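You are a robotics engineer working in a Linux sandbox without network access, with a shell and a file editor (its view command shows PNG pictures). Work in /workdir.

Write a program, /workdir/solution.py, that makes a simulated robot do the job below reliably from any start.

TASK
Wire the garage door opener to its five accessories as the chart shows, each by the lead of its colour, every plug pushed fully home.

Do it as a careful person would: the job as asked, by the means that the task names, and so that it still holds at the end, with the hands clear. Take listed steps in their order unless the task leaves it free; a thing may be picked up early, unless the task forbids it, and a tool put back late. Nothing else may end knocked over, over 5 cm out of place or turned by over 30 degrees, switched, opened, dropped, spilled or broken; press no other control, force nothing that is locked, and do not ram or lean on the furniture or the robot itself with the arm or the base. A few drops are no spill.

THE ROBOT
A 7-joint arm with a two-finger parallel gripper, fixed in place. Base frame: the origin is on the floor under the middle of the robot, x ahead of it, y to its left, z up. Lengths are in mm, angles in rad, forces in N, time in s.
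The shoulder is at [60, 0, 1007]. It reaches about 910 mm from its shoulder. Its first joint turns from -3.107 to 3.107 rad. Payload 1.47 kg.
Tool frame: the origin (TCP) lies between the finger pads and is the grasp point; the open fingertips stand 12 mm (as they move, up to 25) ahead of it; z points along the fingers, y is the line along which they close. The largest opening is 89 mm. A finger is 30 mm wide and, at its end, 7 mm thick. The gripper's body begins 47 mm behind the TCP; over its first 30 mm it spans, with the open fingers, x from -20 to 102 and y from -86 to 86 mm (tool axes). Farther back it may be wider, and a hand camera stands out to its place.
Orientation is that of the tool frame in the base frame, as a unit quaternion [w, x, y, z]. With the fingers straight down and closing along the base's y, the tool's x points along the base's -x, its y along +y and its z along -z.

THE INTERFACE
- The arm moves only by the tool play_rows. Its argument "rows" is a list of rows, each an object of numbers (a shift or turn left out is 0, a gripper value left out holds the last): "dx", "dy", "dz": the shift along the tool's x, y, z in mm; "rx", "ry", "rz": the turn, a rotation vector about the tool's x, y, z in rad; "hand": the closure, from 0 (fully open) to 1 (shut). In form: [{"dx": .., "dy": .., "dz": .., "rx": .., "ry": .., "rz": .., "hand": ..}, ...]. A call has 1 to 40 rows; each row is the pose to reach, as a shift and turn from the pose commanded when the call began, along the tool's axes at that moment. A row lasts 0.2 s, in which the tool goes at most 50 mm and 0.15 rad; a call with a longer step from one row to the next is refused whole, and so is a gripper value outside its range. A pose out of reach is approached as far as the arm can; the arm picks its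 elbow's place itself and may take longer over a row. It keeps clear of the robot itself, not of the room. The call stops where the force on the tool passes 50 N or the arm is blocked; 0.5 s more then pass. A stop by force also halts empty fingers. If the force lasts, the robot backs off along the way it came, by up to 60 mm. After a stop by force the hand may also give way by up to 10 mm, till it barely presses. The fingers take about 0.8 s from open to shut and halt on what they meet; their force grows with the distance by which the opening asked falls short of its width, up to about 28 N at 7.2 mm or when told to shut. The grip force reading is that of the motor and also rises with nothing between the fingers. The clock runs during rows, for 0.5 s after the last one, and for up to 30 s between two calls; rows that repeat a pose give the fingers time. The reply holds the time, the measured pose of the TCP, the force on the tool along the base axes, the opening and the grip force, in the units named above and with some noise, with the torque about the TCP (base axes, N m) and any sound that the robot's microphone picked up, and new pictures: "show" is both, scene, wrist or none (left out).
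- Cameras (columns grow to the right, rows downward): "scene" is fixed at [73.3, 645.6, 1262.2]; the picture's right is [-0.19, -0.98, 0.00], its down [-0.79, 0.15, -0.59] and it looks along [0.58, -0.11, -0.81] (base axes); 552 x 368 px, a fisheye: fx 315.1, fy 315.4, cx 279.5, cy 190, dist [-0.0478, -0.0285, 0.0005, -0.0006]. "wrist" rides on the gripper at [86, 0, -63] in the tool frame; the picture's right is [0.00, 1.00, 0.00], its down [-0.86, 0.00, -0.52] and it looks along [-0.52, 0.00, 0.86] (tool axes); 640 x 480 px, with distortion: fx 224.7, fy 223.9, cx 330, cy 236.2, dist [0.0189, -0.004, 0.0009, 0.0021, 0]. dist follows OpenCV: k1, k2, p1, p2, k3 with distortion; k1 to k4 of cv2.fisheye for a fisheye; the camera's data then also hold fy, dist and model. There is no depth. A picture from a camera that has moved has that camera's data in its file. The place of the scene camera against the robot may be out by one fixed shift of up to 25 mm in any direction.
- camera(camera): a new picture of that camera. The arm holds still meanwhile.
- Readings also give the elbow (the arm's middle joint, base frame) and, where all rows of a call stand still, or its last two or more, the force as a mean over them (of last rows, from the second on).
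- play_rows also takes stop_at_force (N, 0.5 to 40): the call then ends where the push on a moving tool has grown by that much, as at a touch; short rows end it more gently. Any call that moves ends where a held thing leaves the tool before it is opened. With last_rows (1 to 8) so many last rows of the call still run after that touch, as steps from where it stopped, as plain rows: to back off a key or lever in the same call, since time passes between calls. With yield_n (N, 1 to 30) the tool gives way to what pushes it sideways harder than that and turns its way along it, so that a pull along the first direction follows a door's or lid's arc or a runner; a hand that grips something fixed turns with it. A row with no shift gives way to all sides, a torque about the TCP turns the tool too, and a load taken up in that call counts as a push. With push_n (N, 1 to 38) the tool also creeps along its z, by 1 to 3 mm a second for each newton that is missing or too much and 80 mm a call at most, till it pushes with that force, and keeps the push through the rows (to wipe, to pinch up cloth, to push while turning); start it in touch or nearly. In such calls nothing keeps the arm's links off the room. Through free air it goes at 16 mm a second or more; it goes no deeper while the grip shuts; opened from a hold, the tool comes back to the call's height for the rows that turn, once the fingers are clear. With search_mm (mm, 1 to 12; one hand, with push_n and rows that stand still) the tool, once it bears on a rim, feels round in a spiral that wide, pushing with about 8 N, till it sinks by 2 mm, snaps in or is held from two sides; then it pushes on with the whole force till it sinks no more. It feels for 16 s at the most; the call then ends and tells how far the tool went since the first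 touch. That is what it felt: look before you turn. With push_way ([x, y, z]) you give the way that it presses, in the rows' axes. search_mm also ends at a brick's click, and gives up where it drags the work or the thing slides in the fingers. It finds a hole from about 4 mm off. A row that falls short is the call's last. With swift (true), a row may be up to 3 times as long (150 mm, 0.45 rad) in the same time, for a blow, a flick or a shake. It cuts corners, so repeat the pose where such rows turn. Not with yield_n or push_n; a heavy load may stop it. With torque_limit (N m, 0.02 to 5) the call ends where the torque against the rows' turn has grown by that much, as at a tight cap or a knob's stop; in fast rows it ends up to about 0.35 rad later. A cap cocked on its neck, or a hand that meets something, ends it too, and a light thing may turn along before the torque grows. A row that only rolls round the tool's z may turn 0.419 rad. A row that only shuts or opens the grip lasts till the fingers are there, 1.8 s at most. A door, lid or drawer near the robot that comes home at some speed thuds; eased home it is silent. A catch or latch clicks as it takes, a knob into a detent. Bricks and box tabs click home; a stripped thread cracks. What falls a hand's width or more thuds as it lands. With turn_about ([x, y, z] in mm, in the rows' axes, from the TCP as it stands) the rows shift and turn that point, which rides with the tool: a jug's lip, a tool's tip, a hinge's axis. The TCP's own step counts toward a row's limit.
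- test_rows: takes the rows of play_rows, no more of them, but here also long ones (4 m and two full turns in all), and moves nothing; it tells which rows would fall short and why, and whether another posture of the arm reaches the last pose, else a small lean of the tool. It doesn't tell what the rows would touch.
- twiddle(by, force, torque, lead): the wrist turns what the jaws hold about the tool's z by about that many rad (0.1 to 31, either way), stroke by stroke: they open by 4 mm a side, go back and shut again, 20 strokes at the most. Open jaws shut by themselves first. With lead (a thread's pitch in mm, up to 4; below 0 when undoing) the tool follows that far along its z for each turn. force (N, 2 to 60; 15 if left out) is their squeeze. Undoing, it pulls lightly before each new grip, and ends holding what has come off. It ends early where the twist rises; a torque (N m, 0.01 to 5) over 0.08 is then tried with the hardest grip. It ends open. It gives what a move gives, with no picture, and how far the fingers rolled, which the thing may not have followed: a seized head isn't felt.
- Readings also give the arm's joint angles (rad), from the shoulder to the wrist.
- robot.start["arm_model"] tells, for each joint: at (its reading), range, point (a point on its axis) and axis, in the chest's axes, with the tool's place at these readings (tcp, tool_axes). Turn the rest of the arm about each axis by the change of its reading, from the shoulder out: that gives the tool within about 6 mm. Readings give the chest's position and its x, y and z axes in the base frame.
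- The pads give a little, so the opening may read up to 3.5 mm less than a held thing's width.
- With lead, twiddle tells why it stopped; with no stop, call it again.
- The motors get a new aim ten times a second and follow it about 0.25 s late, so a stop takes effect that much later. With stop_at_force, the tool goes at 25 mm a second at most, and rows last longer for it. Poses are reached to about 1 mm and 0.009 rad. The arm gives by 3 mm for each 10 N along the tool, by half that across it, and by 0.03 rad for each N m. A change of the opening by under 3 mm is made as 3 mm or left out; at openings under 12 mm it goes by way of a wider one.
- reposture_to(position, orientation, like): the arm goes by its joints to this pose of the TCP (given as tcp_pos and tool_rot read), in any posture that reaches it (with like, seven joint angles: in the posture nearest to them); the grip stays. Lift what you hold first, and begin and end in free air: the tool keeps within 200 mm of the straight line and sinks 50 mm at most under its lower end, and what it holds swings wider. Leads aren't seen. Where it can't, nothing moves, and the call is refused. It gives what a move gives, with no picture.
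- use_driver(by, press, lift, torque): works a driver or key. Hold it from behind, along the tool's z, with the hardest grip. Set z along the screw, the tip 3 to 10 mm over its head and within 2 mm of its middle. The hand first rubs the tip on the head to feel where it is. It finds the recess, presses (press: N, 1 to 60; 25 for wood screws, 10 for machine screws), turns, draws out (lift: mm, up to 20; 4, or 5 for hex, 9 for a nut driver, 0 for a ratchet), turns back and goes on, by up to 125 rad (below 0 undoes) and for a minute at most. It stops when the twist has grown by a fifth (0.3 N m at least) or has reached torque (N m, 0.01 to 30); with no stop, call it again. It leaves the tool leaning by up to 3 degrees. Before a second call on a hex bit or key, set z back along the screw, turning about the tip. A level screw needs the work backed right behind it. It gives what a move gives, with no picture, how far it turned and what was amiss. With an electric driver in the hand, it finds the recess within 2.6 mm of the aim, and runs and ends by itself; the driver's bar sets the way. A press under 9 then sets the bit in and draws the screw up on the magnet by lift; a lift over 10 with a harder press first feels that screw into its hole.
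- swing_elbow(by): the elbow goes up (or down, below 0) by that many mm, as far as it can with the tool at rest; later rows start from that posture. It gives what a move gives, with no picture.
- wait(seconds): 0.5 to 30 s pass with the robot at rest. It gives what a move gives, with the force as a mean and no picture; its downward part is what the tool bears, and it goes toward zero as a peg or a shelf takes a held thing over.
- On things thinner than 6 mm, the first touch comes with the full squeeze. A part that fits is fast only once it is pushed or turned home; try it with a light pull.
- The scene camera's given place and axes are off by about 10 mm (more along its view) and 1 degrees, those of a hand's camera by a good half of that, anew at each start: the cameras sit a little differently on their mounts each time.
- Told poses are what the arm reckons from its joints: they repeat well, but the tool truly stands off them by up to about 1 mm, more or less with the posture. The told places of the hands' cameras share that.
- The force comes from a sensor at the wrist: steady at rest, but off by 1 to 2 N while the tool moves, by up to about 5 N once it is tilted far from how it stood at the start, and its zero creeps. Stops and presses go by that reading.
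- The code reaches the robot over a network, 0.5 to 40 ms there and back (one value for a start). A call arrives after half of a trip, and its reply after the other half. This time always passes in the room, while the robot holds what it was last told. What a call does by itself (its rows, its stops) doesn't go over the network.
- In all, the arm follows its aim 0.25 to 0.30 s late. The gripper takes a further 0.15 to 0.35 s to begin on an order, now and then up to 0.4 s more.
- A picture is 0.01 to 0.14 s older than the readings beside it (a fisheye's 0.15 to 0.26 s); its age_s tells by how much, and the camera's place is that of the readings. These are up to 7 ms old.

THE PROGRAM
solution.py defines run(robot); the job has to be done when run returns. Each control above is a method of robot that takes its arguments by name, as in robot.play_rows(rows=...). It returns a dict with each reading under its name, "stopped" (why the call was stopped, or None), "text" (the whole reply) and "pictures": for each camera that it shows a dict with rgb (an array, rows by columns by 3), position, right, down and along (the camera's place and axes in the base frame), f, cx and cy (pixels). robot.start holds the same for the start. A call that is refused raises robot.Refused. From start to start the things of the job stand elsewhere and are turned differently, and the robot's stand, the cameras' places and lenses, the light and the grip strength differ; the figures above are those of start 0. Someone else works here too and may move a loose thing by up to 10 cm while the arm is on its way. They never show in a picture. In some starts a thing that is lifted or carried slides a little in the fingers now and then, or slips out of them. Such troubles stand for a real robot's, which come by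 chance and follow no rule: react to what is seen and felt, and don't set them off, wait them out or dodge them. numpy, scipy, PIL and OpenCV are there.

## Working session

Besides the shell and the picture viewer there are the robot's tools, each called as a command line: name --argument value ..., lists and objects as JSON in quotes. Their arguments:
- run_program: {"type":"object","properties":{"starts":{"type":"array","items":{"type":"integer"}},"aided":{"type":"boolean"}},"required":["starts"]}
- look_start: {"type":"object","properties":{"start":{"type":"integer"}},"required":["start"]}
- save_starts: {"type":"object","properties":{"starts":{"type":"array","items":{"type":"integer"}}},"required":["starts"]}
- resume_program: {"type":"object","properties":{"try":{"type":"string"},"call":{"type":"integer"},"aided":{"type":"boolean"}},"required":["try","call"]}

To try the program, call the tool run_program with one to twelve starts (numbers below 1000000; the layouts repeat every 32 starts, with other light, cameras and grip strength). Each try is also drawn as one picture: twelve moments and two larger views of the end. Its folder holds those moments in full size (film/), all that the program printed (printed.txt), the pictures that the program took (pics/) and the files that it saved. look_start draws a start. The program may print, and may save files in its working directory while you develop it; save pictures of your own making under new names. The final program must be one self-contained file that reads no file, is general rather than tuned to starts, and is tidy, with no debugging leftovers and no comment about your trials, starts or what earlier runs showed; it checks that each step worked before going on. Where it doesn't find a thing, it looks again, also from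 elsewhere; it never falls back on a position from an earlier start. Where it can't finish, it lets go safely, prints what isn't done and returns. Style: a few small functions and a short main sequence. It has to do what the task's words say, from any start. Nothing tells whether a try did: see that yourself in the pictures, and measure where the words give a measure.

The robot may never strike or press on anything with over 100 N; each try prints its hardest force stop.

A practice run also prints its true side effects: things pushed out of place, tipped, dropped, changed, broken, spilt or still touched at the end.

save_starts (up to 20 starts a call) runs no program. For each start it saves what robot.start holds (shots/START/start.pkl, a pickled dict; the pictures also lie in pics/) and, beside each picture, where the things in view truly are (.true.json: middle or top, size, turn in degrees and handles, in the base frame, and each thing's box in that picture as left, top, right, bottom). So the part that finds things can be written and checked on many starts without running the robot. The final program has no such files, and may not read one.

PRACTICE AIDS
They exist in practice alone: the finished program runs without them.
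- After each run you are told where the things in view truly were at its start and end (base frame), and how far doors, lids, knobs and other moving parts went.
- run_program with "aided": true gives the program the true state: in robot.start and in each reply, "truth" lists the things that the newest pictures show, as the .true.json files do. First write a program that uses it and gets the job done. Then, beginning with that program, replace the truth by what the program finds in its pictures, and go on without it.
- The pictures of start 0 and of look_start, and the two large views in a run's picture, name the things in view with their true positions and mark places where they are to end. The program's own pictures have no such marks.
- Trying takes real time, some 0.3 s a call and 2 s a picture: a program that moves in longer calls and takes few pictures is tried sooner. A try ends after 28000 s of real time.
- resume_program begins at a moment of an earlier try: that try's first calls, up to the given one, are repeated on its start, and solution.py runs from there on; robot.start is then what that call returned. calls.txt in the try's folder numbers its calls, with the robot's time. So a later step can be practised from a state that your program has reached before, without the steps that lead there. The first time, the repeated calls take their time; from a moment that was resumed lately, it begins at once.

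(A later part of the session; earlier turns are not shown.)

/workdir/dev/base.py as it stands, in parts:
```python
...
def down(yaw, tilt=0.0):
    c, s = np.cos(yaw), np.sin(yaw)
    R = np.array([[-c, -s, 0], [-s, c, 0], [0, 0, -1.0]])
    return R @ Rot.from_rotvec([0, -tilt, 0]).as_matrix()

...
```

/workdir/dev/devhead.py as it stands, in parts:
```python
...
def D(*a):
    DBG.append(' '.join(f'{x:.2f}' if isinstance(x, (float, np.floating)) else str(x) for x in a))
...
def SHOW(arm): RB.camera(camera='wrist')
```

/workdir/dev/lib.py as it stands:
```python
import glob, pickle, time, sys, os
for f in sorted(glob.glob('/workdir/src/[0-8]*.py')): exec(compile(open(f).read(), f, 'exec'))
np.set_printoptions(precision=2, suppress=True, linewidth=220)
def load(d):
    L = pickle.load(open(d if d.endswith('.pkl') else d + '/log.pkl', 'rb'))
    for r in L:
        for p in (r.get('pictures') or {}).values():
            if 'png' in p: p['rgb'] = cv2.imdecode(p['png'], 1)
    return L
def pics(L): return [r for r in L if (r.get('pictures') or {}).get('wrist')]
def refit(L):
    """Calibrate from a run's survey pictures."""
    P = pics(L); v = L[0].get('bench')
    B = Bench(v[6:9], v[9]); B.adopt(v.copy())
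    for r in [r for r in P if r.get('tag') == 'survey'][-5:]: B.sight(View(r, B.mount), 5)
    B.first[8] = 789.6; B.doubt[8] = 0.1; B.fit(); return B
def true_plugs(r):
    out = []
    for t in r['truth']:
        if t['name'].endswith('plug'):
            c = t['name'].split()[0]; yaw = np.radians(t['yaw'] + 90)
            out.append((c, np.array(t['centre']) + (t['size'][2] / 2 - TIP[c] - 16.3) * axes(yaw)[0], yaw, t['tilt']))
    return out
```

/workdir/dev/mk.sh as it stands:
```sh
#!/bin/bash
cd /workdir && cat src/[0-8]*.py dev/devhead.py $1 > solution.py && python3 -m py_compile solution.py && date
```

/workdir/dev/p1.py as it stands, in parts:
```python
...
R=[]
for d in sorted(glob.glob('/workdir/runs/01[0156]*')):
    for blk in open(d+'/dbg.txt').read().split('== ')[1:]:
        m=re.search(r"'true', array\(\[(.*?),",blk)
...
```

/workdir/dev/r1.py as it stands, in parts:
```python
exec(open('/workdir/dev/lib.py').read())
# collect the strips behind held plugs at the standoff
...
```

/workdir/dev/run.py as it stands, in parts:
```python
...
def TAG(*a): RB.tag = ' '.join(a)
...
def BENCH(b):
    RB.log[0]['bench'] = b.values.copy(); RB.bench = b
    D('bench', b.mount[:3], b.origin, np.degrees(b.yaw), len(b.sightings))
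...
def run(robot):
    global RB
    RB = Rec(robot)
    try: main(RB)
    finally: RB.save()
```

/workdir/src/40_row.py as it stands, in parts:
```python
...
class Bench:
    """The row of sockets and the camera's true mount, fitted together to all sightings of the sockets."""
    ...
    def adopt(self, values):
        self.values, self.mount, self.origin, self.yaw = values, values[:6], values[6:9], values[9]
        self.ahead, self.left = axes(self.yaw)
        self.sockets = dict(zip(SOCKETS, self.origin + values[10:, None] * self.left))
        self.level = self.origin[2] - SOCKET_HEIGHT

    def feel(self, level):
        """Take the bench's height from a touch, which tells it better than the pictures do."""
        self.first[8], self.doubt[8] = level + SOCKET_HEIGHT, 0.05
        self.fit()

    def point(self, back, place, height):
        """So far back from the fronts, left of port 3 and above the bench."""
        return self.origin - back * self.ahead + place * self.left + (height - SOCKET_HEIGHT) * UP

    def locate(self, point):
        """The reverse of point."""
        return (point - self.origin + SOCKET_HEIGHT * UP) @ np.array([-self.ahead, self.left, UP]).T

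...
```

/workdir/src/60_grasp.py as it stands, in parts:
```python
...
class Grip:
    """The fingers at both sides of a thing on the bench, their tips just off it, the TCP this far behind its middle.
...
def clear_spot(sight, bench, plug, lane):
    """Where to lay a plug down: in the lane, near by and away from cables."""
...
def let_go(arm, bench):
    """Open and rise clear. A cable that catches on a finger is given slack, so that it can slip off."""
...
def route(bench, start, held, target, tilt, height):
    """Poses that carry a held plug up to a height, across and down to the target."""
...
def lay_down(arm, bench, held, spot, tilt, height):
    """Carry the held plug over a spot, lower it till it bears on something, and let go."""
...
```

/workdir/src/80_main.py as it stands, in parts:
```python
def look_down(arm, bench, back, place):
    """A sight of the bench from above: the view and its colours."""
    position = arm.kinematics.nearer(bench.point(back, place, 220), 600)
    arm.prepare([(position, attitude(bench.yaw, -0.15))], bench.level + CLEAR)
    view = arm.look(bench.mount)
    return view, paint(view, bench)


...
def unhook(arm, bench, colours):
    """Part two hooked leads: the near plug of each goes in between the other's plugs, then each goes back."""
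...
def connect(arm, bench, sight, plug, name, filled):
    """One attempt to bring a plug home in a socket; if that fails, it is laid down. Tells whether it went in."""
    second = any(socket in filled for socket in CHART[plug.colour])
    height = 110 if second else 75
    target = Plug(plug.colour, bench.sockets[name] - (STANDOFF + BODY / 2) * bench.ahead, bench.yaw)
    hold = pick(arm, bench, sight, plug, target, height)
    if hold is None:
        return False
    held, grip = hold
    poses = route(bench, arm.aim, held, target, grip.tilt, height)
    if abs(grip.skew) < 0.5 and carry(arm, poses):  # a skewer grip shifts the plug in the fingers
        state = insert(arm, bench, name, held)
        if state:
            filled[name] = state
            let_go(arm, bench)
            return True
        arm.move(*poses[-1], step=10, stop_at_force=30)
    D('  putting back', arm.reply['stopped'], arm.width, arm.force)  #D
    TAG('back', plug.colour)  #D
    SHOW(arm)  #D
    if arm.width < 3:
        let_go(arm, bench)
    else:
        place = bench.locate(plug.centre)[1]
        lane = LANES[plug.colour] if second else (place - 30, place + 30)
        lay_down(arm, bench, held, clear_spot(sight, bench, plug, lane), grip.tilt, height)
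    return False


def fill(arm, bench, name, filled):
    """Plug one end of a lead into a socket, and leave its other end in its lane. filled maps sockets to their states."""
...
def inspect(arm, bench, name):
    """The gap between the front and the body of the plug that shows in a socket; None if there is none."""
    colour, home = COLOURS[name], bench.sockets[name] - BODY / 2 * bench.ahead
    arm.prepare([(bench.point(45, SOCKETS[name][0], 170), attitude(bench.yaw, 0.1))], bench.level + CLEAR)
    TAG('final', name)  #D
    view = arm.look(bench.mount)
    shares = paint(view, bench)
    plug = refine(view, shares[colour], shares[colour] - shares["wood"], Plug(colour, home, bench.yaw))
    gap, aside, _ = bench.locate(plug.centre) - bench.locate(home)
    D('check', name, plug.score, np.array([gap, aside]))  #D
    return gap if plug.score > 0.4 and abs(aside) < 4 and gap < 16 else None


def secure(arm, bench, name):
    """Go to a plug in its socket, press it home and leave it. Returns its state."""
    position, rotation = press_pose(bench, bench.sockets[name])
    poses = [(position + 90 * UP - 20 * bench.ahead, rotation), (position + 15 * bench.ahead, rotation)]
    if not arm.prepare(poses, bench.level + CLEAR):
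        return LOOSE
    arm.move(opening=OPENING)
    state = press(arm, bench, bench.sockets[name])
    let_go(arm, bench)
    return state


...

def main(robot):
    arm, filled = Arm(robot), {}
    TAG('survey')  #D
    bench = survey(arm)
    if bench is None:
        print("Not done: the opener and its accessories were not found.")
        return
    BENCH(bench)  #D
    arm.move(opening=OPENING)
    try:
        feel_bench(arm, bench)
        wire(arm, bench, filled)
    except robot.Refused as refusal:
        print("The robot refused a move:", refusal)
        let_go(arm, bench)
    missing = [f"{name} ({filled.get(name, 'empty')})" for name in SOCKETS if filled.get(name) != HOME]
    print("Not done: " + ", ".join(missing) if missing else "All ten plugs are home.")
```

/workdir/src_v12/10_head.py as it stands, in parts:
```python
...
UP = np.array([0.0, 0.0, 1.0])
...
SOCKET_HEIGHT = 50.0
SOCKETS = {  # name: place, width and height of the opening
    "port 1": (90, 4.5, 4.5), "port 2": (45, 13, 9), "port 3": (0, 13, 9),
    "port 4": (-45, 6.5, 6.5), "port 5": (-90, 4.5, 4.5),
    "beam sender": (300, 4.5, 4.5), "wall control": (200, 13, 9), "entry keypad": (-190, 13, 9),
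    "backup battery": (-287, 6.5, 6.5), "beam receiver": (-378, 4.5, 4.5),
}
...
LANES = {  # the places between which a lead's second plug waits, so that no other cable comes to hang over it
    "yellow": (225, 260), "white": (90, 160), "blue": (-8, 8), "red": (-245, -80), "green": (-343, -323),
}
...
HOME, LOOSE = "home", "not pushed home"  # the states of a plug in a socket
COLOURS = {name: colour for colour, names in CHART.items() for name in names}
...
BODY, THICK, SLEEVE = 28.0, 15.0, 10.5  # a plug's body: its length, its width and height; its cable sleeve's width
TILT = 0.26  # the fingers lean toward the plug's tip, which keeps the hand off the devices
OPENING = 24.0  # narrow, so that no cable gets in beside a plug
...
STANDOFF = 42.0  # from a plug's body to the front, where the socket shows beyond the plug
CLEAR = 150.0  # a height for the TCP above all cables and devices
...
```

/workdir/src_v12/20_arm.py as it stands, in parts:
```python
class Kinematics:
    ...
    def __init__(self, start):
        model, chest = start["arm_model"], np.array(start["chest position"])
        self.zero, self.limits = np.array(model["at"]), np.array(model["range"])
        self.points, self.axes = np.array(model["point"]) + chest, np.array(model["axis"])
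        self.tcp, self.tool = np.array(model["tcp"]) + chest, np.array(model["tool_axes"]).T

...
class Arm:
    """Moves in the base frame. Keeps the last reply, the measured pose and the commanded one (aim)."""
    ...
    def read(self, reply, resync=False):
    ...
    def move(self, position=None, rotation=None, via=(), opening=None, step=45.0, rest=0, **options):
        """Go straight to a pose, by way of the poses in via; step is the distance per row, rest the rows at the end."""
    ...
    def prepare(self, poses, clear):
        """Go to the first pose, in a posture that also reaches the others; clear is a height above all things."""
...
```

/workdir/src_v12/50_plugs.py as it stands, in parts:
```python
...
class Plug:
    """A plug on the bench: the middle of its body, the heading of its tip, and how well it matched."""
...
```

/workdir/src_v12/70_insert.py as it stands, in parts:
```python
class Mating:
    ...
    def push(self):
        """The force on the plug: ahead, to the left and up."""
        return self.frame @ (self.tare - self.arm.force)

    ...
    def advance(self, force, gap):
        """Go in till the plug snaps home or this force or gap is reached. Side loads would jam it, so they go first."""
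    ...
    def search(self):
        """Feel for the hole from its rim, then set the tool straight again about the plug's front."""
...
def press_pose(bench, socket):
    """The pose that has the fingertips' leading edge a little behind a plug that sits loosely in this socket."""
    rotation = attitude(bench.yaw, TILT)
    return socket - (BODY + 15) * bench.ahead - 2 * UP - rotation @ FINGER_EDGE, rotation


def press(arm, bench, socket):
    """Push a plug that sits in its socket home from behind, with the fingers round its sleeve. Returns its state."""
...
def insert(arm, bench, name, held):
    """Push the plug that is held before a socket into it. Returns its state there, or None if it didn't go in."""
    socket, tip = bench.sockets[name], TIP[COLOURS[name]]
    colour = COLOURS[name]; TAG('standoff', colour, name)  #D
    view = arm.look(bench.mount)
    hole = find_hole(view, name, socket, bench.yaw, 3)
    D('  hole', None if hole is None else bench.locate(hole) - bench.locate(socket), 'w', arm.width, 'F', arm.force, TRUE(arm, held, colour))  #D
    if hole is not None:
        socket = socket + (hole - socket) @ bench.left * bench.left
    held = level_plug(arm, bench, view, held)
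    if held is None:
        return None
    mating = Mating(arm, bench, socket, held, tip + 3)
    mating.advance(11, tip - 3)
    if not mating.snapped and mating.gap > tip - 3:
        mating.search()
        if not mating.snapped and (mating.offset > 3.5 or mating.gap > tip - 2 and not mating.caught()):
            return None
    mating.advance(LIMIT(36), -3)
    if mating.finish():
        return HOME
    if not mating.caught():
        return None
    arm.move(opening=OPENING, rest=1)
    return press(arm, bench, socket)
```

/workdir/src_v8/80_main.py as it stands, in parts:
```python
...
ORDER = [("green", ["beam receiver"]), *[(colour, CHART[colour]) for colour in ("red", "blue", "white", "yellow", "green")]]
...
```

```bash
cd /workdir && python3 - <<'EOF'
def sub(f,a,b):
    s=open(f).read(); assert s.count(a)==1,(f,a,s.count(a)); open(f,'w').write(s.replace(a,b))
sub('src/70_insert.py','''    mating.advance(11, tip - 3)
    if not mating.snapped and mating.gap > tip - 3:
''','''    mating.advance(11, tip - 3)
    mating.advance(2, 6)
    if not mating.snapped and mating.push[0] < 1.5:  # it has met nothing, so it has slid back in the fingers
        return None
    if not mating.snapped and mating.gap > tip - 3:
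''')
sub('src/80_main.py','''            filled[name] = state
            let_go(arm, bench)
            return True
''','''            filled[name] = state
            let_go(arm, bench)
            if state == LOOSE:
                check(arm, bench, name, filled)
            return name in filled
''')
sub('src/80_main.py','abs(aside) < 4 and gap < 16','abs(aside) < 7 and gap < 20')
s=open('src/80_main.py').read()
a=s.index('def secure('); b=s.index('def main(')
s=s[:a]+'''def withdraw(arm, bench, name):
    """Pull a plug out of its socket and lay it down. The grip is low, as such a plug may hang by its tip."""
    sight = look_down(arm, bench, 60, SOCKETS[name][0])
    plug = Plug(COLOURS[name], bench.point(BODY / 2 + 3, SOCKETS[name][0], THICK / 2), bench.yaw)
    grip, spot = Grip(bench, plug, TILT), clear_spot(sight, bench, plug, LANES[plug.colour])
    held, position = grip.rotation.T @ (plug.centre - grip.position), grip.position + (SOCKET_HEIGHT - THICK) * UP
    poses = [(position + shift, grip.rotation) for shift in (90 * UP - 20 * bench.ahead, 0, -STANDOFF * bench.ahead)]
    if arm.prepare(poses + route(bench, poses[-1], held, spot, TILT, 60), bench.level + CLEAR):
        arm.move(*poses[1], opening=OPENING, step=10, stop_at_force=6)
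        arm.move(opening=0, rest=1)
        TAG('withdraw'); SHOW(arm); D('  withdraw', arm.width, bench.locate(arm.position))  #D
        if abs(arm.width - THICK) < 2.5 and arm.move(*poses[2], step=4, stop_at_force=40):
            lay_down(arm, bench, held, spot, TILT, 60)
        else:
            let_go(arm, bench)


def secure(arm, bench, name):
    """Press the plug in a socket home; if it won't go, take it out again. Returns the state that the pressing left."""
    position, rotation = press_pose(bench, bench.sockets[name])
    poses = [(position + 90 * UP - 20 * bench.ahead, rotation), (position + 15 * bench.ahead, rotation)]
    for _ in range(2):
        if arm.prepare(poses, bench.level + CLEAR):
            arm.move(opening=OPENING)
            state = press(arm, bench, bench.sockets[name])
            let_go(arm, bench)
            if state == HOME:
                return HOME
    withdraw(arm, bench, name)
    return LOOSE


def check(arm, bench, name, filled, doubt=False):
    """Look at a socket, secure its plug if that is doubtful, and bring filled up to date."""
    gap = inspect(arm, bench, name)
    if gap is not None and (doubt or gap > 3.3 or filled.get(name) != HOME):
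        filled[name] = secure(arm, bench, name)
        gap = inspect(arm, bench, name)
    if gap is None:
        filled.pop(name, None)


def wire(arm, bench, filled):
    """Part hooked leads, then go through all sockets and check them, till all plugs are home."""
    for neighbours in zip(LANES, list(LANES)[1:]):
        unhook(arm, bench, neighbours)
    for _ in range(4):
        for name in ORDER:
            fill(arm, bench, name, filled)
        popped, arm.sounds = "pop" in arm.sounds, []
        D('== final', popped)  #D
        for name in sorted(SOCKETS, key=SOCKETS.get):
            check(arm, bench, name, filled, popped)
        if all(filled.get(name) == HOME for name in SOCKETS) and "pop" not in arm.sounds:
            return


'''+s[b:]
open('src/80_main.py','w').write(s)
EOF
ls dev; cat dev/run_*.py | head -60; sed -n 253,257p runs/016_start147/calls.txt | cut -c1-150
```

```text
ba1.py
base.py
c138.py
cam.py
check.py
dbg.sh
devhead.py
e1.py
e2.py
e3.py
e4.py
ev.py
h1.py
h2.py
h3.py
h4.py
hand_data.py
kin.py
lib.py
mk.sh
mosaic.py
p1.py
plan.py
plan2.py
r1.py
r2.py
rolls.py
row.py
rows.pkl
run.py
run_hook.py
run_look.py
sheet.py
strips.pkl
sum.py
t.py
t2.py
t3.py
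t4.py
t5.py
t6.py
x0.npy
FORCED = ()
RB = None
def TAG(*a): RB.tag = ' '.join(a)
def CALL(): return RB.n
def BENCH(b):
    RB.log[0]['bench'] = b.values.copy(); RB.bench = b
    D('bench', b.mount[:3], b.origin, np.degrees(b.yaw), len(b.sightings))
def TRUE(arm, held, colour):
    if not RB.truth: return ''
    P = [(np.array(t['centre']) + (t['size'][2] / 2 - TIP[colour] - 17.0) * axes(np.radians(t['yaw'] + 90))[0], t['yaw'], t['tilt']) for t in RB.truth if t['name'] == colour + ' plug']
    if not P: return ''
    c = arm.position + arm.rotation @ held; p = min(P, key=lambda p: np.linalg.norm(p[0] - c)); b = RB.bench
    return 'true', (np.array([b.ahead, b.left, UP]) @ (p[0] - c)).round(1), round(np.degrees(wrap(np.radians(p[1] + 90) - b.yaw))), p[2]
def main(robot):
    arm = Arm(robot); TAG('survey'); bench = survey(arm); BENCH(bench); arm.move(opening=OPENING)
    for neighbours in zip(LANES, list(LANES)[1:]):
        n = RB.n
        unhook(arm, bench, neighbours)
        if RB.n > n + 12: find_hook(arm, bench, neighbours)
def run(robot):
    global RB
    RB = Rec(robot)
    try: main(RB)
    finally: RB.save()
FORCED = ('press', 'skew')
RB = None
def TAG(*a): RB.tag = ' '.join(a)
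def CALL(): return RB.n
def BENCH(b):
    RB.log[0]['bench'] = b.values.copy(); RB.bench = b
    D('bench', b.mount[:3], b.origin, np.degrees(b.yaw), len(b.sightings))
def TRUE(arm, held, colour):
    if not RB.truth: return ''
    P = [(np.array(t['centre']) + (t['size'][2] / 2 - TIP[colour] - 17.0) * axes(np.radians(t['yaw'] + 90))[0], t['yaw'], t['tilt']) for t in RB.truth if t['name'] == colour + ' plug']
    if not P: return ''
    c = arm.position + arm.rotation @ held; p = min(P, key=lambda p: np.linalg.norm(p[0] - c)); b = RB.bench
    return 'true', (np.array([b.ahead, b.left, UP]) @ (p[0] - c)).round(1), round(np.degrees(wrap(np.radians(p[1] + 90) - b.yaw))), p[2]
def main(robot):
    arm = Arm(robot); TAG('survey'); bench = survey(arm); BENCH(bench); arm.move(opening=OPENING)
    for place in (-270, -90, 90, 270):
        TAG('over', str(place)); look_down(arm, bench, 110, place)
def run(robot):
    global RB
    RB = Rec(robot)
    try: main(RB)
    finally: RB.save()
253 457.9 s reposture_to
254 459.2 s play_rows
255 460.0 s play_rows
256 461.8 s play_rows
257 463.9 s reposture_to
```

```bash
cd /workdir && cat > dev/mkres.py <<'EOF'
# usage: mkres.py run 'body of main'
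import sys,pickle,re,numpy as np
d='/workdir/runs/'+sys.argv[1].replace('/','_start'); L=pickle.load(open(d+'/log.pkl','rb'))
exec(open('/workdir/dev/lib.py').read())
B=refit(load(d)); m=re.search(r'== felt ([\d.]+)',open(d+'/dbg.txt').read()); B.feel(float(m[1]) if m else 740.4)
S={k:(np.array(L[0][k]).tolist() if k!='arm_model' else {a:np.array(b).tolist() for a,b in L[0][k].items()}) for k in('arm_model','chest position')}
s=open('/workdir/dev/run.py').read()
s+=f'''
def main(robot):
    robot.start = dict(robot.start, **{S!r}); arm = Arm(robot); v = np.array({B.values.tolist()!r})
    bench = Bench(v[6:9], v[9]); bench.adopt(v); BENCH(bench)
'''+''.join('    '+l+'\n' for l in sys.argv[2].split('\n'))
open('/workdir/dev/run_res.py','w').write(s)
EOF
python3 dev/mkres.py 016/147 'filled = {n: HOME for n in ("beam receiver", "backup battery", "wall control", "port 2")}; filled["port 4"] = LOOSE
D("== check"); check(arm, bench, "port 4", filled); print(filled)
fill(arm, bench, "port 4", filled); print(filled)
for n in ("port 2", "wall control", "beam receiver"):
    D("== withdraw", n); withdraw(arm, bench, n); check(arm, bench, n, filled); print(filled)
    fill(arm, bench, n, filled); print(filled)' && bash dev/mk.sh dev/run_res.py
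```

```text
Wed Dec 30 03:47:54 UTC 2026
```

resume_program --try "016_start147" --call 255 --aided true

```text
start 147: the program ran to its end; ended at 979 s after 256 calls; force stops 0; side effects: none; picture: runs/017_start147/film.png
truly, at the start (base frame, mm): yellow lead middle [48.0, 539.0, 743.0]; yellow plug middle [128.0, 612.0, 747.0], turned -31.0 degrees; yellow plug middle [84.0, 640.0, 747.0], turned -33.0 degrees; blue lead middle [298.0, 360.0, 743.0]; blue plug middle [352.0, 453.0, 747.0], turned -44.0 degrees; blue plug middle [389.0, 417.0, 747.0], turned -44.0 degrees; white lead middle [126.0, 491.0, 744.0]; white plug middle [233.0, 514.0, 747.0], turned -61.0 degrees; white plug middle [206.0, 560.0, 747.0], turned -65.0 degrees; red lead middle [271.0, 274.0, 744.0]; red plug middle [331.0, 362.0, 747.0], turned -48.0 degrees; red plug middle [365.0, 323.0, 747.0], turned -49.0 degrees; green lead middle [494.0, 188.0, 743.0]; green plug middle [580.0, 252.0, 747.0], turned -67.0 degrees; green plug middle [600.0, 205.0, 747.0], turned -67.0 degrees
truly, at the end (base frame, mm): yellow lead middle [48.0, 539.0, 743.0]; yellow plug middle [128.0, 612.0, 747.0], turned -31.0 degrees; yellow plug middle [84.0, 640.0, 747.0], turned -33.0 degrees; blue lead middle [243.0, 447.0, 754.0]; blue plug middle [337.0, 542.0, 789.0], turned -45.0 degrees; blue plug middle [321.0, 458.0, 747.0], turned -53.0 degrees; white lead middle [137.0, 544.0, 757.0]; white plug middle [235.0, 516.0, 747.0], turned -74.0 degrees; white plug middle [227.0, 651.0, 790.0], turned -45.0 degrees; red lead middle [422.0, 331.0, 767.0]; red plug middle [399.0, 477.0, 790.0], turned -45.0 degrees; red plug middle [570.0, 306.0, 790.0], turned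 -46.0 degrees; green lead middle [536.0, 176.0, 754.0]; green plug middle [580.0, 251.0, 747.0], turned -55.0 degrees; green plug middle [636.0, 243.0, 790.0], turned -44.0 degrees
{'beam receiver': 'home', 'backup battery': 'home', 'wall control': 'home', 'port 2': 'home'}
{'beam receiver': 'home', 'backup battery': 'home', 'wall control': 'home', 'port 2': 'home', 'port 4': 'home'}
{'beam receiver': 'home', 'backup battery': 'home', 'wall control': 'home', 'port 4': 'home'}
{'beam receiver': 'home', 'backup battery': 'home', 'wall control': 'home', 'port 4': 'home', 'port 2': 'home'}
{'beam receiver': 'home', 'backup battery': 'home', 'port 4': 'home', 'port 2': 'home'}
{'beam receiver': 'home', 'backup battery': 'home', 'port 4': 'home', 'port 2': 'home', 'wall control': 'home'}
{'backup battery': 'home', 'port 4': 'home', 'port 2': 'home', 'wall control': 'home'}
{'backup battery': 'home', 'port 4': 'home', 'port 2': 'home', 'wall control': 'home', 'beam receiver': 'home'}
```

```bash
cd /workdir && python3 dev/sum.py 'runs/017*' | cut -c1-330; bash dev/mk.sh dev/run.py
```

```text
##### runs/017_start147
check | port 4 0.99 11.55 -2.51 | p-5.4:0,0,-0 | pressed -5.37 | p-4.6:0,0,0 | pressed -4.63 | withdraw 16.30 [ 30.21 -44.9 63.79] | laid! | port 4 -0.13 11.16 45.55
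red port 4 #55  86,-156,45,0.97 | FLIP | T-1.7,-0.5,0.5,0,95 | p5.3:14,-0,-2 | SEARCH 4.15[-18.1 -0.3 -1.7] | max22 OK | g-0.3
withdraw port 2 | withdraw 15.20 [28.98 45.18 63.29] | note 100 {'heard': 'pop'} | laid | port 2 -0.53 2.06 -3.69
blue port 2 #108 143,3,-3,0.96, 82,-19,6,0.94 | cl8 e0,0:8 s1.00 | nohole | T-0.2,-0.1,-0.8,0,93 | p7.4:4,0,0 | max11 OK | g1.0
blue port 2 #138  78,-20,-10,0.92 | park at [90. 0.] | laid
blue port 2 #158 84,-4,-9,0.95
withdraw wall control | withdraw 15.20 [ 29.07 199.76 63.89] | note 167 {'heard': 'pop'} | laid | wall control -0.78 0. -2.08
white wall control #175  85,155,-11,0.98,104,98,-28,0.87 | nohole | T-1.8,-0.7,-0.7,0,90 | p6.2:5,2,0 | max15 OK | g-0.4
white wall control #204 104,98,-30,0.9
withdraw beam receiver | withdraw 15.20 [ 29.66 -378.73 63.39] | note 213 {'heard': 'pop'} | laid | beam receiver -0.00 -13.77 33.28
green beam receiver #223  122,-339,3,0.8, 47,-332,-6,0.97 | cl4 e0,0:4 s0.77 | T-0.6,-0.3,-1.3,0,91 | p7.1:3,-1,-1 | max12 OK | g0.7
green beam receiver #256  47,-331,-8,0.96
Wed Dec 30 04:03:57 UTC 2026
```

run_program --starts '[151,152,153,155,156,157,158,159,175,179,177,161]' --aided true

```text
start 151: the program ran to its end; ended at 1049 s after 574 calls; force stops 0; side effects: none; picture: runs/018_start151/film.png
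truly, at the start (base frame, mm): yellow lead middle [97.0, 497.0, 744.0]; yellow plug middle [179.0, 572.0, 747.0], turned -25.0 degrees; yellow plug middle [132.0, 595.0, 747.0], turned -25.0 degrees; blue lead middle [225.0, 319.0, 743.0]; blue plug middle [307.0, 388.0, 747.0], turned -64.0 degrees; blue plug middle [330.0, 341.0, 747.0], turned -64.0 degrees; white lead middle [81.0, 392.0, 743.0]; white plug middle [183.0, 423.0, 747.0], turned -59.0 degrees; white plug middle [157.0, 467.0, 747.0], turned -59.0 degrees; red lead middle [347.0, 171.0, 743.0]; red plug middle [350.0, 277.0, 747.0], turned -16.0 degrees; red plug middle [400.0, 262.0, 747.0], turned -16.0 degrees; green lead middle [410.0, 46.0, 742.0]; green plug middle [430.0, 152.0, 747.0], turned -25.0 degrees; green plug middle [477.0, 131.0, 747.0], turned -25.0 degrees
truly, at the end (base frame, mm): yellow lead middle [161.0, 512.0, 763.0]; yellow plug middle [305.0, 503.0, 790.0], turned -45.0 degrees; yellow plug middle [156.0, 651.0, 790.0], turned -44.0 degrees; blue lead middle [357.0, 325.0, 762.0]; blue plug middle [337.0, 471.0, 790.0], turned -44.0 degrees; blue plug middle [503.0, 305.0, 790.0], turned -45.0 degrees; white lead middle [232.0, 443.0, 762.0]; white plug middle [368.0, 440.0, 790.0], turned -45.0 degrees; white plug middle [227.0, 581.0, 790.0], turned -45.0 degrees; red lead middle [424.0, 261.0, 760.0]; red plug middle [399.0, 406.0, 790.0], turned -45.0 degrees; red plug middle [570.0, 235.0, 789.0], turned -46.0 degrees; green lead middle [479.0, 219.0, 771.0]; green plug middle [432.0, 376.0, 790.0], turned -45.0 degrees; green plug middle [636.0, 173.0, 790.0], turned -46.0 degrees
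All ten plugs are home.

start 152: the program ran to its end; ended at 836 s after 430 calls; force stops 0; side effects: none; picture: runs/018_start152/film.png
truly, at the start (base frame, mm): yellow lead middle [-1.0, 585.0, 743.0]; yellow plug middle [99.0, 624.0, 747.0], turned -54.0 degrees; yellow plug middle [69.0, 667.0, 747.0], turned -54.0 degrees; blue lead middle [197.0, 414.0, 743.0]; blue plug middle [222.0, 519.0, 747.0], turned -28.0 degrees; blue plug middle [269.0, 495.0, 747.0], turned -28.0 degrees; white lead middle [103.0, 546.0, 743.0]; white plug middle [203.0, 573.0, 747.0], turned -67.0 degrees; white plug middle [183.0, 621.0, 747.0], turned -67.0 degrees; red lead middle [309.0, 329.0, 743.0]; red plug middle [385.0, 403.0, 747.0], turned -60.0 degrees; red plug middle [411.0, 358.0, 747.0], turned -60.0 degrees; green lead middle [392.0, 158.0, 743.0]; green plug middle [410.0, 264.0, 747.0], turned -24.0 degrees; green plug middle [458.0, 243.0, 747.0], turned -24.0 degrees
truly, at the end (base frame, mm): yellow lead middle [128.0, 617.0, 765.0]; yellow plug middle [270.0, 610.0, 790.0], turned -45.0 degrees; yellow plug middle [122.0, 758.0, 790.0], turned -45.0 degrees; blue lead middle [321.0, 432.0, 762.0]; blue plug middle [302.0, 577.0, 790.0], turned -44.0 degrees; blue plug middle [468.0, 411.0, 790.0], turned -45.0 degrees; white lead middle [198.0, 546.0, 763.0]; white plug middle [333.0, 546.0, 790.0], turned -46.0 degrees; white plug middle [192.0, 687.0, 790.0], turned -44.0 degrees; red lead middle [390.0, 366.0, 761.0]; red plug middle [364.0, 512.0, 790.0], turned -44.0 degrees; red plug middle [535.0, 341.0, 790.0], turned -46.0 degrees; green lead middle [443.0, 325.0, 771.0]; green plug middle [397.0, 482.0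, 790.0], turned -45.0 degrees; green plug middle [601.0, 279.0, 790.0], turned -46.0 degrees
All ten plugs are home.

start 153: the program ran to its end; ended at 915 s after 463 calls; force stops 0; side effects: none; picture: runs/018_start153/film.png
truly, at the start (base frame, mm): yellow lead middle [-22.0, 655.0, 743.0]; yellow plug middle [85.0, 649.0, 747.0], turned -79.0 degrees; yellow plug middle [76.0, 700.0, 747.0], turned -79.0 degrees; blue lead middle [194.0, 430.0, 743.0]; blue plug middle [291.0, 477.0, 747.0], turned -78.0 degrees; blue plug middle [302.0, 426.0, 747.0], turned -78.0 degrees; white lead middle [126.0, 535.0, 743.0]; white plug middle [232.0, 550.0, 747.0], turned -68.0 degrees; white plug middle [213.0, 599.0, 747.0], turned -68.0 degrees; red lead middle [317.0, 355.0, 743.0]; red plug middle [387.0, 434.0, 747.0], turned -56.0 degrees; red plug middle [416.0, 391.0, 747.0], turned -56.0 degrees; green lead middle [438.0, 238.0, 743.0]; green plug middle [443.0, 346.0, 747.0], turned -17.0 degrees; green plug middle [493.0, 331.0, 747.0], turned -17.0 degrees
truly, at the end (base frame, mm): yellow lead middle [163.0, 582.0, 765.0]; yellow plug middle [305.0, 574.0, 790.0], turned -45.0 degrees; yellow plug middle [157.0, 722.0, 790.0], turned -44.0 degrees; blue lead middle [357.0, 396.0, 762.0]; blue plug middle [337.0, 542.0, 790.0], turned -45.0 degrees; blue plug middle [503.0, 376.0, 790.0], turned -45.0 degrees; white lead middle [230.0, 514.0, 763.0]; white plug middle [368.0, 510.0, 790.0], turned -46.0 degrees; white plug middle [227.0, 652.0, 790.0], turned -44.0 degrees; red lead middle [424.0, 332.0, 761.0]; red plug middle [399.0, 477.0, 790.0], turned -45.0 degrees; red plug middle [570.0, 306.0, 790.0],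 turned -46.0 degrees; green lead middle [479.0, 290.0, 771.0]; green plug middle [433.0, 447.0, 790.0], turned -45.0 degrees; green plug middle [636.0, 244.0, 790.0], turned -46.0 degrees; wiring chart middle [432.0, 1031.0, 873.0], turned -25.0 degrees
All ten plugs are home.

start 155: the program ran to its end; ended at 954 s after 501 calls; force stops 0; side effects: none; picture: runs/018_start155/film.png
truly, at the start (base frame, mm): yellow lead middle [333.0, 360.0, 743.0]; yellow plug middle [440.0, 369.0, 747.0], turned -71.0 degrees; yellow plug middle [424.0, 418.0, 747.0], turned -71.0 degrees; blue lead middle [392.0, 251.0, 743.0]; blue plug middle [497.0, 229.0, 747.0], turned -116.0 degrees; blue plug middle [474.0, 182.0, 747.0], turned -116.0 degrees; white lead middle [407.0, 313.0, 746.0]; white plug middle [511.0, 275.0, 747.0], turned -101.0 degrees; white plug middle [520.0, 326.0, 747.0], turned -101.0 degrees; red lead middle [432.0, 44.0, 743.0]; red plug middle [534.0, 18.0, 747.0], turned -118.0 degrees; red plug middle [509.0, -28.0, 747.0], turned -119.0 degrees; green lead middle [290.0, -87.0, 741.0]; green plug middle [396.0, -102.0, 747.0], turned -112.0 degrees; green plug middle [377.0, -150.0, 747.0], turned -112.0 degrees
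truly, at the end (base frame, mm): yellow lead middle [476.0, 345.0, 766.0]; yellow plug middle [572.0, 240.0, 789.0], turned -90.0 degrees; yellow plug middle [572.0, 450.0, 790.0], turned -90.0 degrees; blue lead middle [482.0, 78.0, 762.0]; blue plug middle [571.0, 195.0, 790.0], turned -89.0 degrees; blue plug middle [571.0, -40.0, 790.0], turned -91.0 degrees; white lead middle [473.0, 251.0, 764.0]; white plug middle [571.0, 150.0, 789.0], turned -90.0 degrees; white plug middle [571.0, 350.0, 790.0], turned -89.0 degrees; red lead middle [484.0, -16.0, 760.0]; red plug middle [569.0, 105.0, 789.0], turned -89.0 degrees; red plug middle [570.0, -137.0, 790.0], turned -90.0 degrees; green lead middle [493.0, -84.0, 771.0]; green plug middle [572.0, 60.0, 790.0], turned -90.0 degrees; green plug middle [572.0, -228.0, 790.0], turned -91.0 degrees; wiring chart middle [855.0, 490.0, 873.0], turned -81.0 degrees
All ten plugs are home.

start 156: the program ran to its end; ended at 1111 s after 568 calls; force stops 0; side effects: none; picture: runs/018_start156/film.png
truly, at the start (base frame, mm): yellow lead middle [404.0, 464.0, 744.0]; yellow plug middle [511.0, 478.0, 747.0], turned -68.0 degrees; yellow plug middle [492.0, 527.0, 747.0], turned -69.0 degrees; blue lead middle [353.0, 147.0, 743.0]; blue plug middle [459.0, 165.0, 747.0], turned -94.0 degrees; blue plug middle [455.0, 114.0, 747.0], turned -94.0 degrees; white lead middle [363.0, 425.0, 743.0]; white plug middle [453.0, 366.0, 747.0], turned -109.0 degrees; white plug middle [470.0, 416.0, 748.0], turned -109.0 degrees; red lead middle [378.0, 22.0, 743.0]; red plug middle [483.0, 33.0, 747.0], turned -99.0 degrees; red plug middle [475.0, -19.0, 747.0], turned -99.0 degrees; green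 lead middle [416.0, -101.0, 743.0]; green plug middle [524.0, -105.0, 747.0], turned -106.0 degrees; green plug middle [509.0, -155.0, 747.0], turned -106.0 degrees
truly, at the end (base frame, mm): yellow lead middle [477.0, 395.0, 764.0]; yellow plug middle [572.0, 290.0, 789.0], turned -90.0 degrees; yellow plug middle [572.0, 500.0, 790.0], turned -90.0 degrees; blue lead middle [482.0, 128.0, 762.0]; blue plug middle [571.0, 245.0, 790.0], turned -89.0 degrees; white lead middle [476.0, 300.0, 763.0]; white plug middle [571.0, 200.0, 790.0], turned -90.0 degrees; white plug middle [571.0, 400.0, 790.0], turned -89.0 degrees; wiring chart middle [946.0, 610.0, 873.0], turned -90.0 degrees
All ten plugs are home.

start 157: the program ran to its end; ended at 1072 s after 568 calls; force stops 0; side effects: none; picture: runs/018_start157/film.png
truly, at the start (base frame, mm): yellow lead middle [304.0, 457.0, 742.0]; yellow plug middle [391.0, 393.0, 747.0], turned -112.0 degrees; yellow plug middle [411.0, 441.0, 747.0], turned -112.0 degrees; blue lead middle [387.0, 117.0, 745.0]; blue plug middle [477.0, 115.0, 747.0], turned -77.0 degrees; blue plug middle [489.0, 64.0, 747.0], turned -77.0 degrees; white lead middle [369.0, 307.0, 743.0]; white plug middle [477.0, 307.0, 747.0], turned -76.0 degrees; white plug middle [464.0, 357.0, 747.0], turned -76.0 degrees; red lead middle [310.0, 44.0, 742.0]; red plug middle [413.0, 67.0, 747.0], turned -92.0 degrees; red plug middle [411.0, 15.0, 747.0], turned -92.0 degrees; green lead middle [416.0, -144.0, 743.0]; green plug middle [516.0, -185.0, 747.0], turned -126.0 degrees; green plug middle [485.0, -227.0, 747.0], turned -126.0 degrees
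truly, at the end (base frame, mm): yellow lead middle [477.0, 346.0, 765.0]; yellow plug middle [572.0, 240.0, 790.0], turned -90.0 degrees; yellow plug middle [572.0, 450.0, 790.0], turned -90.0 degrees; blue lead middle [484.0, 93.0, 764.0]; blue plug middle [571.0, 194.0, 790.0], turned -88.0 degrees; blue plug middle [570.0, -40.0, 790.0], turned -90.0 degrees; white lead middle [476.0, 250.0, 762.0]; white plug middle [571.0, 150.0, 789.0], turned -91.0 degrees; white plug middle [571.0, 349.0, 790.0], turned -89.0 degrees; red lead middle [483.0, -16.0, 760.0]; red plug middle [569.0, 105.0, 789.0], turned -90.0 degrees; red plug middle [569.0, -137.0, 789.0], turned -91.0 degrees; green lead middle [493.0, -83.0, 774.0]; green plug middle [572.0, 60.0, 790.0], turned -90.0 degrees; green plug middle [572.0, -228.0, 790.0], turned -91.0 degrees
All ten plugs are home.

start 158: the program ran to its end; ended at 815 s after 433 calls; force stops 0; side effects: none; picture: runs/018_start158/film.png
truly, at the start (base frame, mm): yellow lead middle [2.0, 490.0, 742.0]; yellow plug middle [87.0, 557.0, 747.0], turned -38.0 degrees; yellow plug middle [46.0, 589.0, 747.0], turned -38.0 degrees; blue lead middle [239.0, 389.0, 743.0]; blue plug middle [332.0, 445.0, 747.0], turned -74.0 degrees; blue plug middle [346.0, 395.0, 747.0], turned -74.0 degrees; white lead middle [160.0, 441.0, 744.0]; white plug middle [217.0, 531.0, 748.0], turned -17.0 degrees; white plug middle [167.0, 548.0, 747.0], turned -19.0 degrees; red lead middle [304.0, 267.0, 743.0]; red plug middle [372.0, 348.0, 747.0], turned -54.0 degrees; red plug middle [402.0, 306.0, 747.0], turned -54.0 degrees; green lead middle [437.0, 231.0, 743.0]; green plug middle [477.0, 332.0,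 747.0], turned -35.0 degrees; green plug middle [519.0, 301.0, 747.0], turned -36.0 degrees
truly, at the end (base frame, mm): yellow lead middle [163.0, 582.0, 765.0]; yellow plug middle [305.0, 574.0, 790.0], turned -45.0 degrees; yellow plug middle [157.0, 723.0, 790.0], turned -45.0 degrees; blue lead middle [356.0, 396.0, 762.0]; blue plug middle [337.0, 542.0, 790.0], turned -44.0 degrees; white lead middle [230.0, 513.0, 763.0]; white plug middle [368.0, 510.0, 790.0], turned -45.0 degrees; white plug middle [227.0, 651.0, 790.0], turned -44.0 degrees; wiring chart middle [353.0, 1079.0, 873.0], turned -33.0 degrees
All ten plugs are home.

start 159: the program ran to its end; ended at 1002 s after 522 calls; force stops 0; side effects: none; picture: runs/018_start159/film.png
truly, at the start (base frame, mm): yellow lead middle [32.0, 500.0, 744.0]; yellow plug middle [73.0, 600.0, 747.0], turned -9.0 degrees; yellow plug middle [22.0, 608.0, 747.0], turned -9.0 degrees; blue lead middle [207.0, 371.0, 743.0]; blue plug middle [279.0, 449.0, 747.0], turned -54.0 degrees; blue plug middle [310.0, 407.0, 747.0], turned -55.0 degrees; white lead middle [108.0, 481.0, 743.0]; white plug middle [199.0, 539.0, 747.0], turned -44.0 degrees; white plug middle [161.0, 574.0, 747.0], turned -43.0 degrees; red lead middle [281.0, 297.0, 744.0]; red plug middle [378.0, 339.0, 747.0], turned -80.0 degrees; red plug middle [387.0, 288.0, 747.0], turned -80.0 degrees; green lead middle [452.0, 137.0, 743.0]; green plug middle [531.0, 211.0, 747.0], turned -61.0 degrees; green plug middle [556.0, 165.0, 747.0], turned -61.0 degrees
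truly, at the end (base frame, mm): yellow lead middle [128.0, 546.0, 765.0]; yellow plug middle [270.0, 539.0, 790.0], turned -45.0 degrees; yellow plug middle [121.0, 687.0, 790.0], turned -44.0 degrees; blue lead middle [321.0, 361.0, 762.0]; blue plug middle [301.0, 507.0, 790.0], turned -45.0 degrees; white lead middle [195.0, 479.0, 763.0]; white plug middle [333.0, 475.0, 790.0], turned -45.0 degrees; white plug middle [192.0, 616.0, 790.0], turned -44.0 degrees; wiring chart middle [273.0, 923.0, 873.0], turned -53.0 degrees
All ten plugs are home.

start 175: the program ran to its end; ended at 1152 s after 587 calls; force stops 0; side effects: none; picture: runs/018_start175/film.png
truly, at the start (base frame, mm): yellow lead middle [18.0, 561.0, 743.0]; yellow plug middle [124.0, 578.0, 747.0], turned -67.0 degrees; yellow plug middle [104.0, 626.0, 747.0], turned -67.0 degrees; blue lead middle [200.0, 369.0, 744.0]; blue plug middle [278.0, 455.0, 748.0], turned -50.0 degrees; blue plug middle [288.0, 408.0, 747.0], turned -48.0 degrees; white lead middle [264.0, 413.0, 744.0]; white plug middle [308.0, 509.0, 747.0], turned -7.0 degrees; white plug middle [255.0, 521.0, 747.0], turned -12.0 degrees; red lead middle [342.0, 342.0, 745.0]; red plug middle [352.0, 447.0, 747.0], turned -19.0 degrees; red plug middle [400.0, 430.0, 747.0], turned -21.0 degrees; green lead middle [518.0, 171.0, 743.0]; green plug middle [569.0, 266.0, 747.0], turned -42.0 degrees; green plug middle [607.0, 231.0, 747.0], turned -42.0 degrees
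truly, at the end (base frame, mm): yellow lead middle [164.0, 582.0, 763.0]; yellow plug middle [305.0, 574.0, 790.0], turned -45.0 degrees; yellow plug middle [157.0, 722.0, 790.0], turned -44.0 degrees; blue lead middle [368.0, 387.0, 762.0]; blue plug middle [337.0, 542.0, 790.0], turned -43.0 degrees; blue plug middle [503.0, 376.0, 790.0], turned -45.0 degrees; white lead middle [236.0, 511.0, 763.0]; white plug middle [368.0, 510.0, 790.0], turned -45.0 degrees; white plug middle [227.0, 651.0, 790.0], turned -43.0 degrees; red lead middle [426.0, 331.0, 766.0]; red plug middle [399.0, 477.0, 790.0], turned -45.0 degrees; red plug middle [570.0, 306.0, 790.0], turned -46.0 degrees; green lead middle [479.0, 290.0, 771.0]; green plug middle [433.0, 447.0, 790.0], turned -45.0 degrees; green plug middle [636.0, 244.0, 790.0], turned -46.0 degrees; wiring chart middle [429.0, 1026.0, 873.0], turned -50.0 degrees
All ten plugs are home.

start 179: the program ran to its end; ended at 929 s after 491 calls; force stops 0; side effects: none; picture: runs/018_start179/film.png
truly, at the start (base frame, mm): yellow lead middle [48.0, 539.0, 743.0]; blue lead middle [298.0, 360.0, 743.0]; blue plug middle [351.0, 453.0, 747.0], turned -44.0 degrees; blue plug middle [389.0, 417.0, 747.0], turned -44.0 degrees; white lead middle [126.0, 491.0, 744.0]; white plug middle [233.0, 514.0, 747.0], turned -61.0 degrees; white plug middle [206.0, 560.0, 747.0], turned -65.0 degrees; red lead middle [271.0, 274.0, 744.0]; red plug middle [330.0, 362.0, 747.0], turned -48.0 degrees; red plug middle [365.0, 323.0, 747.0], turned -49.0 degrees; green lead middle [494.0, 188.0, 743.0]; green plug middle [580.0, 253.0, 747.0], turned -67.0 degrees; green plug middle [600.0, 205.0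, 747.0], turned -67.0 degrees
truly, at the end (base frame, mm): yellow lead middle [164.0, 581.0, 764.0]; yellow plug middle [305.0, 574.0, 790.0], turned -45.0 degrees; yellow plug middle [157.0, 722.0, 790.0], turned -44.0 degrees; blue lead middle [356.0, 396.0, 762.0]; blue plug middle [337.0, 542.0, 790.0], turned -44.0 degrees; blue plug middle [502.0, 376.0, 790.0], turned -45.0 degrees; white lead middle [231.0, 514.0, 763.0]; white plug middle [369.0, 510.0, 790.0], turned -45.0 degrees; white plug middle [227.0, 651.0, 790.0], turned -44.0 degrees; red lead middle [424.0, 331.0, 760.0]; red plug middle [399.0, 477.0, 789.0], turned -45.0 degrees; red plug middle [570.0, 306.0, 790.0], turned -46.0 degrees; green lead middle [479.0, 290.0, 772.0]; green plug middle [432.0, 447.0, 790.0], turned -45.0 degrees; green plug middle [636.0, 244.0, 790.0], turned -46.0 degrees; wiring chart middle [305.0, 1065.0, 873.0], turned -41.0 degrees
All ten plugs are home.

start 177: the program ran to its end; ended at 1099 s after 544 calls; force stops 0; side effects: none; picture: runs/018_start177/film.png
truly, at the start (base frame, mm): yellow lead middle [422.0, 538.0, 743.0]; yellow plug middle [526.0, 511.0, 747.0], turned -90.0 degrees; yellow plug middle [527.0, 563.0, 747.0], turned -90.0 degrees; blue lead middle [430.0, 287.0, 743.0]; blue plug middle [540.0, 280.0, 747.0], turned -115.0 degrees; blue plug middle [519.0, 233.0, 747.0], turned -115.0 degrees; white lead middle [374.0, 368.0, 742.0]; white plug middle [448.0, 291.0, 747.0], turned -122.0 degrees; white plug middle [476.0, 335.0, 747.0], turned -122.0 degrees; red lead middle [481.0, 130.0, 743.0]; red plug middle [579.0, 169.0, 747.0], turned -82.0 degrees; red plug middle [585.0, 118.0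, 747.0], turned -83.0 degrees; green lead middle [426.0, -72.0, 743.0]; green plug middle [529.0, -103.0, 747.0], turned -121.0 degrees; green plug middle [503.0, -148.0, 747.0], turned -121.0 degrees
truly, at the end (base frame, mm): yellow lead middle [527.0, 397.0, 765.0]; yellow plug middle [622.0, 290.0, 790.0], turned -90.0 degrees; yellow plug middle [622.0, 500.0, 790.0], turned -90.0 degrees; blue lead middle [531.0, 124.0, 762.0]; blue plug middle [621.0, 244.0, 790.0], turned -88.0 degrees; blue plug middle [621.0, 10.0, 790.0], turned -91.0 degrees; white lead middle [526.0, 303.0, 762.0]; white plug middle [621.0, 200.0, 790.0], turned -90.0 degrees; white plug middle [621.0, 399.0, 790.0], turned -89.0 degrees; red lead middle [534.0, 34.0, 761.0]; red plug middle [620.0, 155.0, 790.0], turned -89.0 degrees; red plug middle [620.0, -87.0, 790.0], turned -91.0 degrees; green lead middle [543.0, -34.0, 771.0]; green plug middle [622.0, 110.0, 790.0], turned -90.0 degrees; green plug middle [622.0, -178.0, 790.0], turned -91.0 degrees; wiring chart middle [908.0, 445.0, 873.0], turned -69.0 degrees
All ten plugs are home.

start 161: the program ran to its end; ended at 1209 s after 607 calls; force stops 0; side effects: none; picture: runs/018_start161/film.png
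truly, at the start (base frame, mm): yellow lead middle [-1.0, 563.0, 743.0]; yellow plug middle [97.0, 605.0, 747.0], turned -53.0 degrees; yellow plug middle [66.0, 647.0, 747.0], turned -53.0 degrees; blue lead middle [226.0, 324.0, 743.0]; blue plug middle [296.0, 406.0, 748.0], turned -54.0 degrees; blue plug middle [326.0, 363.0, 747.0], turned -55.0 degrees; white lead middle [200.0, 360.0, 744.0]; white plug middle [258.0, 452.0, 747.0], turned -17.0 degrees; white plug middle [208.0, 467.0, 747.0], turned -17.0 degrees; red lead middle [386.0, 185.0, 744.0]; red plug middle [395.0, 290.0, 747.0], turned -18.0 degrees; red plug middle [445.0, 274.0, 747.0], turned -18.0 degrees; green lead middle [434.0, 146.0, 744.0]; green plug middle [498.0, 234.0, 748.0], turned -48.0 degrees; green plug middle [529.0, 193.0, 747.0], turned -50.0 degrees
truly, at the end (base frame, mm): yellow lead middle [128.0, 546.0, 764.0]; yellow plug middle [269.0, 538.0, 789.0], turned -45.0 degrees; yellow plug middle [121.0, 687.0, 790.0], turned -44.0 degrees; blue lead middle [319.0, 364.0, 763.0]; blue plug middle [301.0, 507.0, 790.0], turned -44.0 degrees; white lead middle [195.0, 479.0, 763.0]; white plug middle [333.0, 475.0, 790.0], turned -45.0 degrees; white plug middle [192.0, 616.0, 790.0], turned -44.0 degrees; red plug middle [534.0, 270.0, 790.0], turned -47.0 degrees; green plug middle [601.0, 208.0, 790.0], turned -46.0 degrees; wiring chart middle [340.0, 992.0, 873.0], turned -39.0 degrees
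All ten plugs are home.
```

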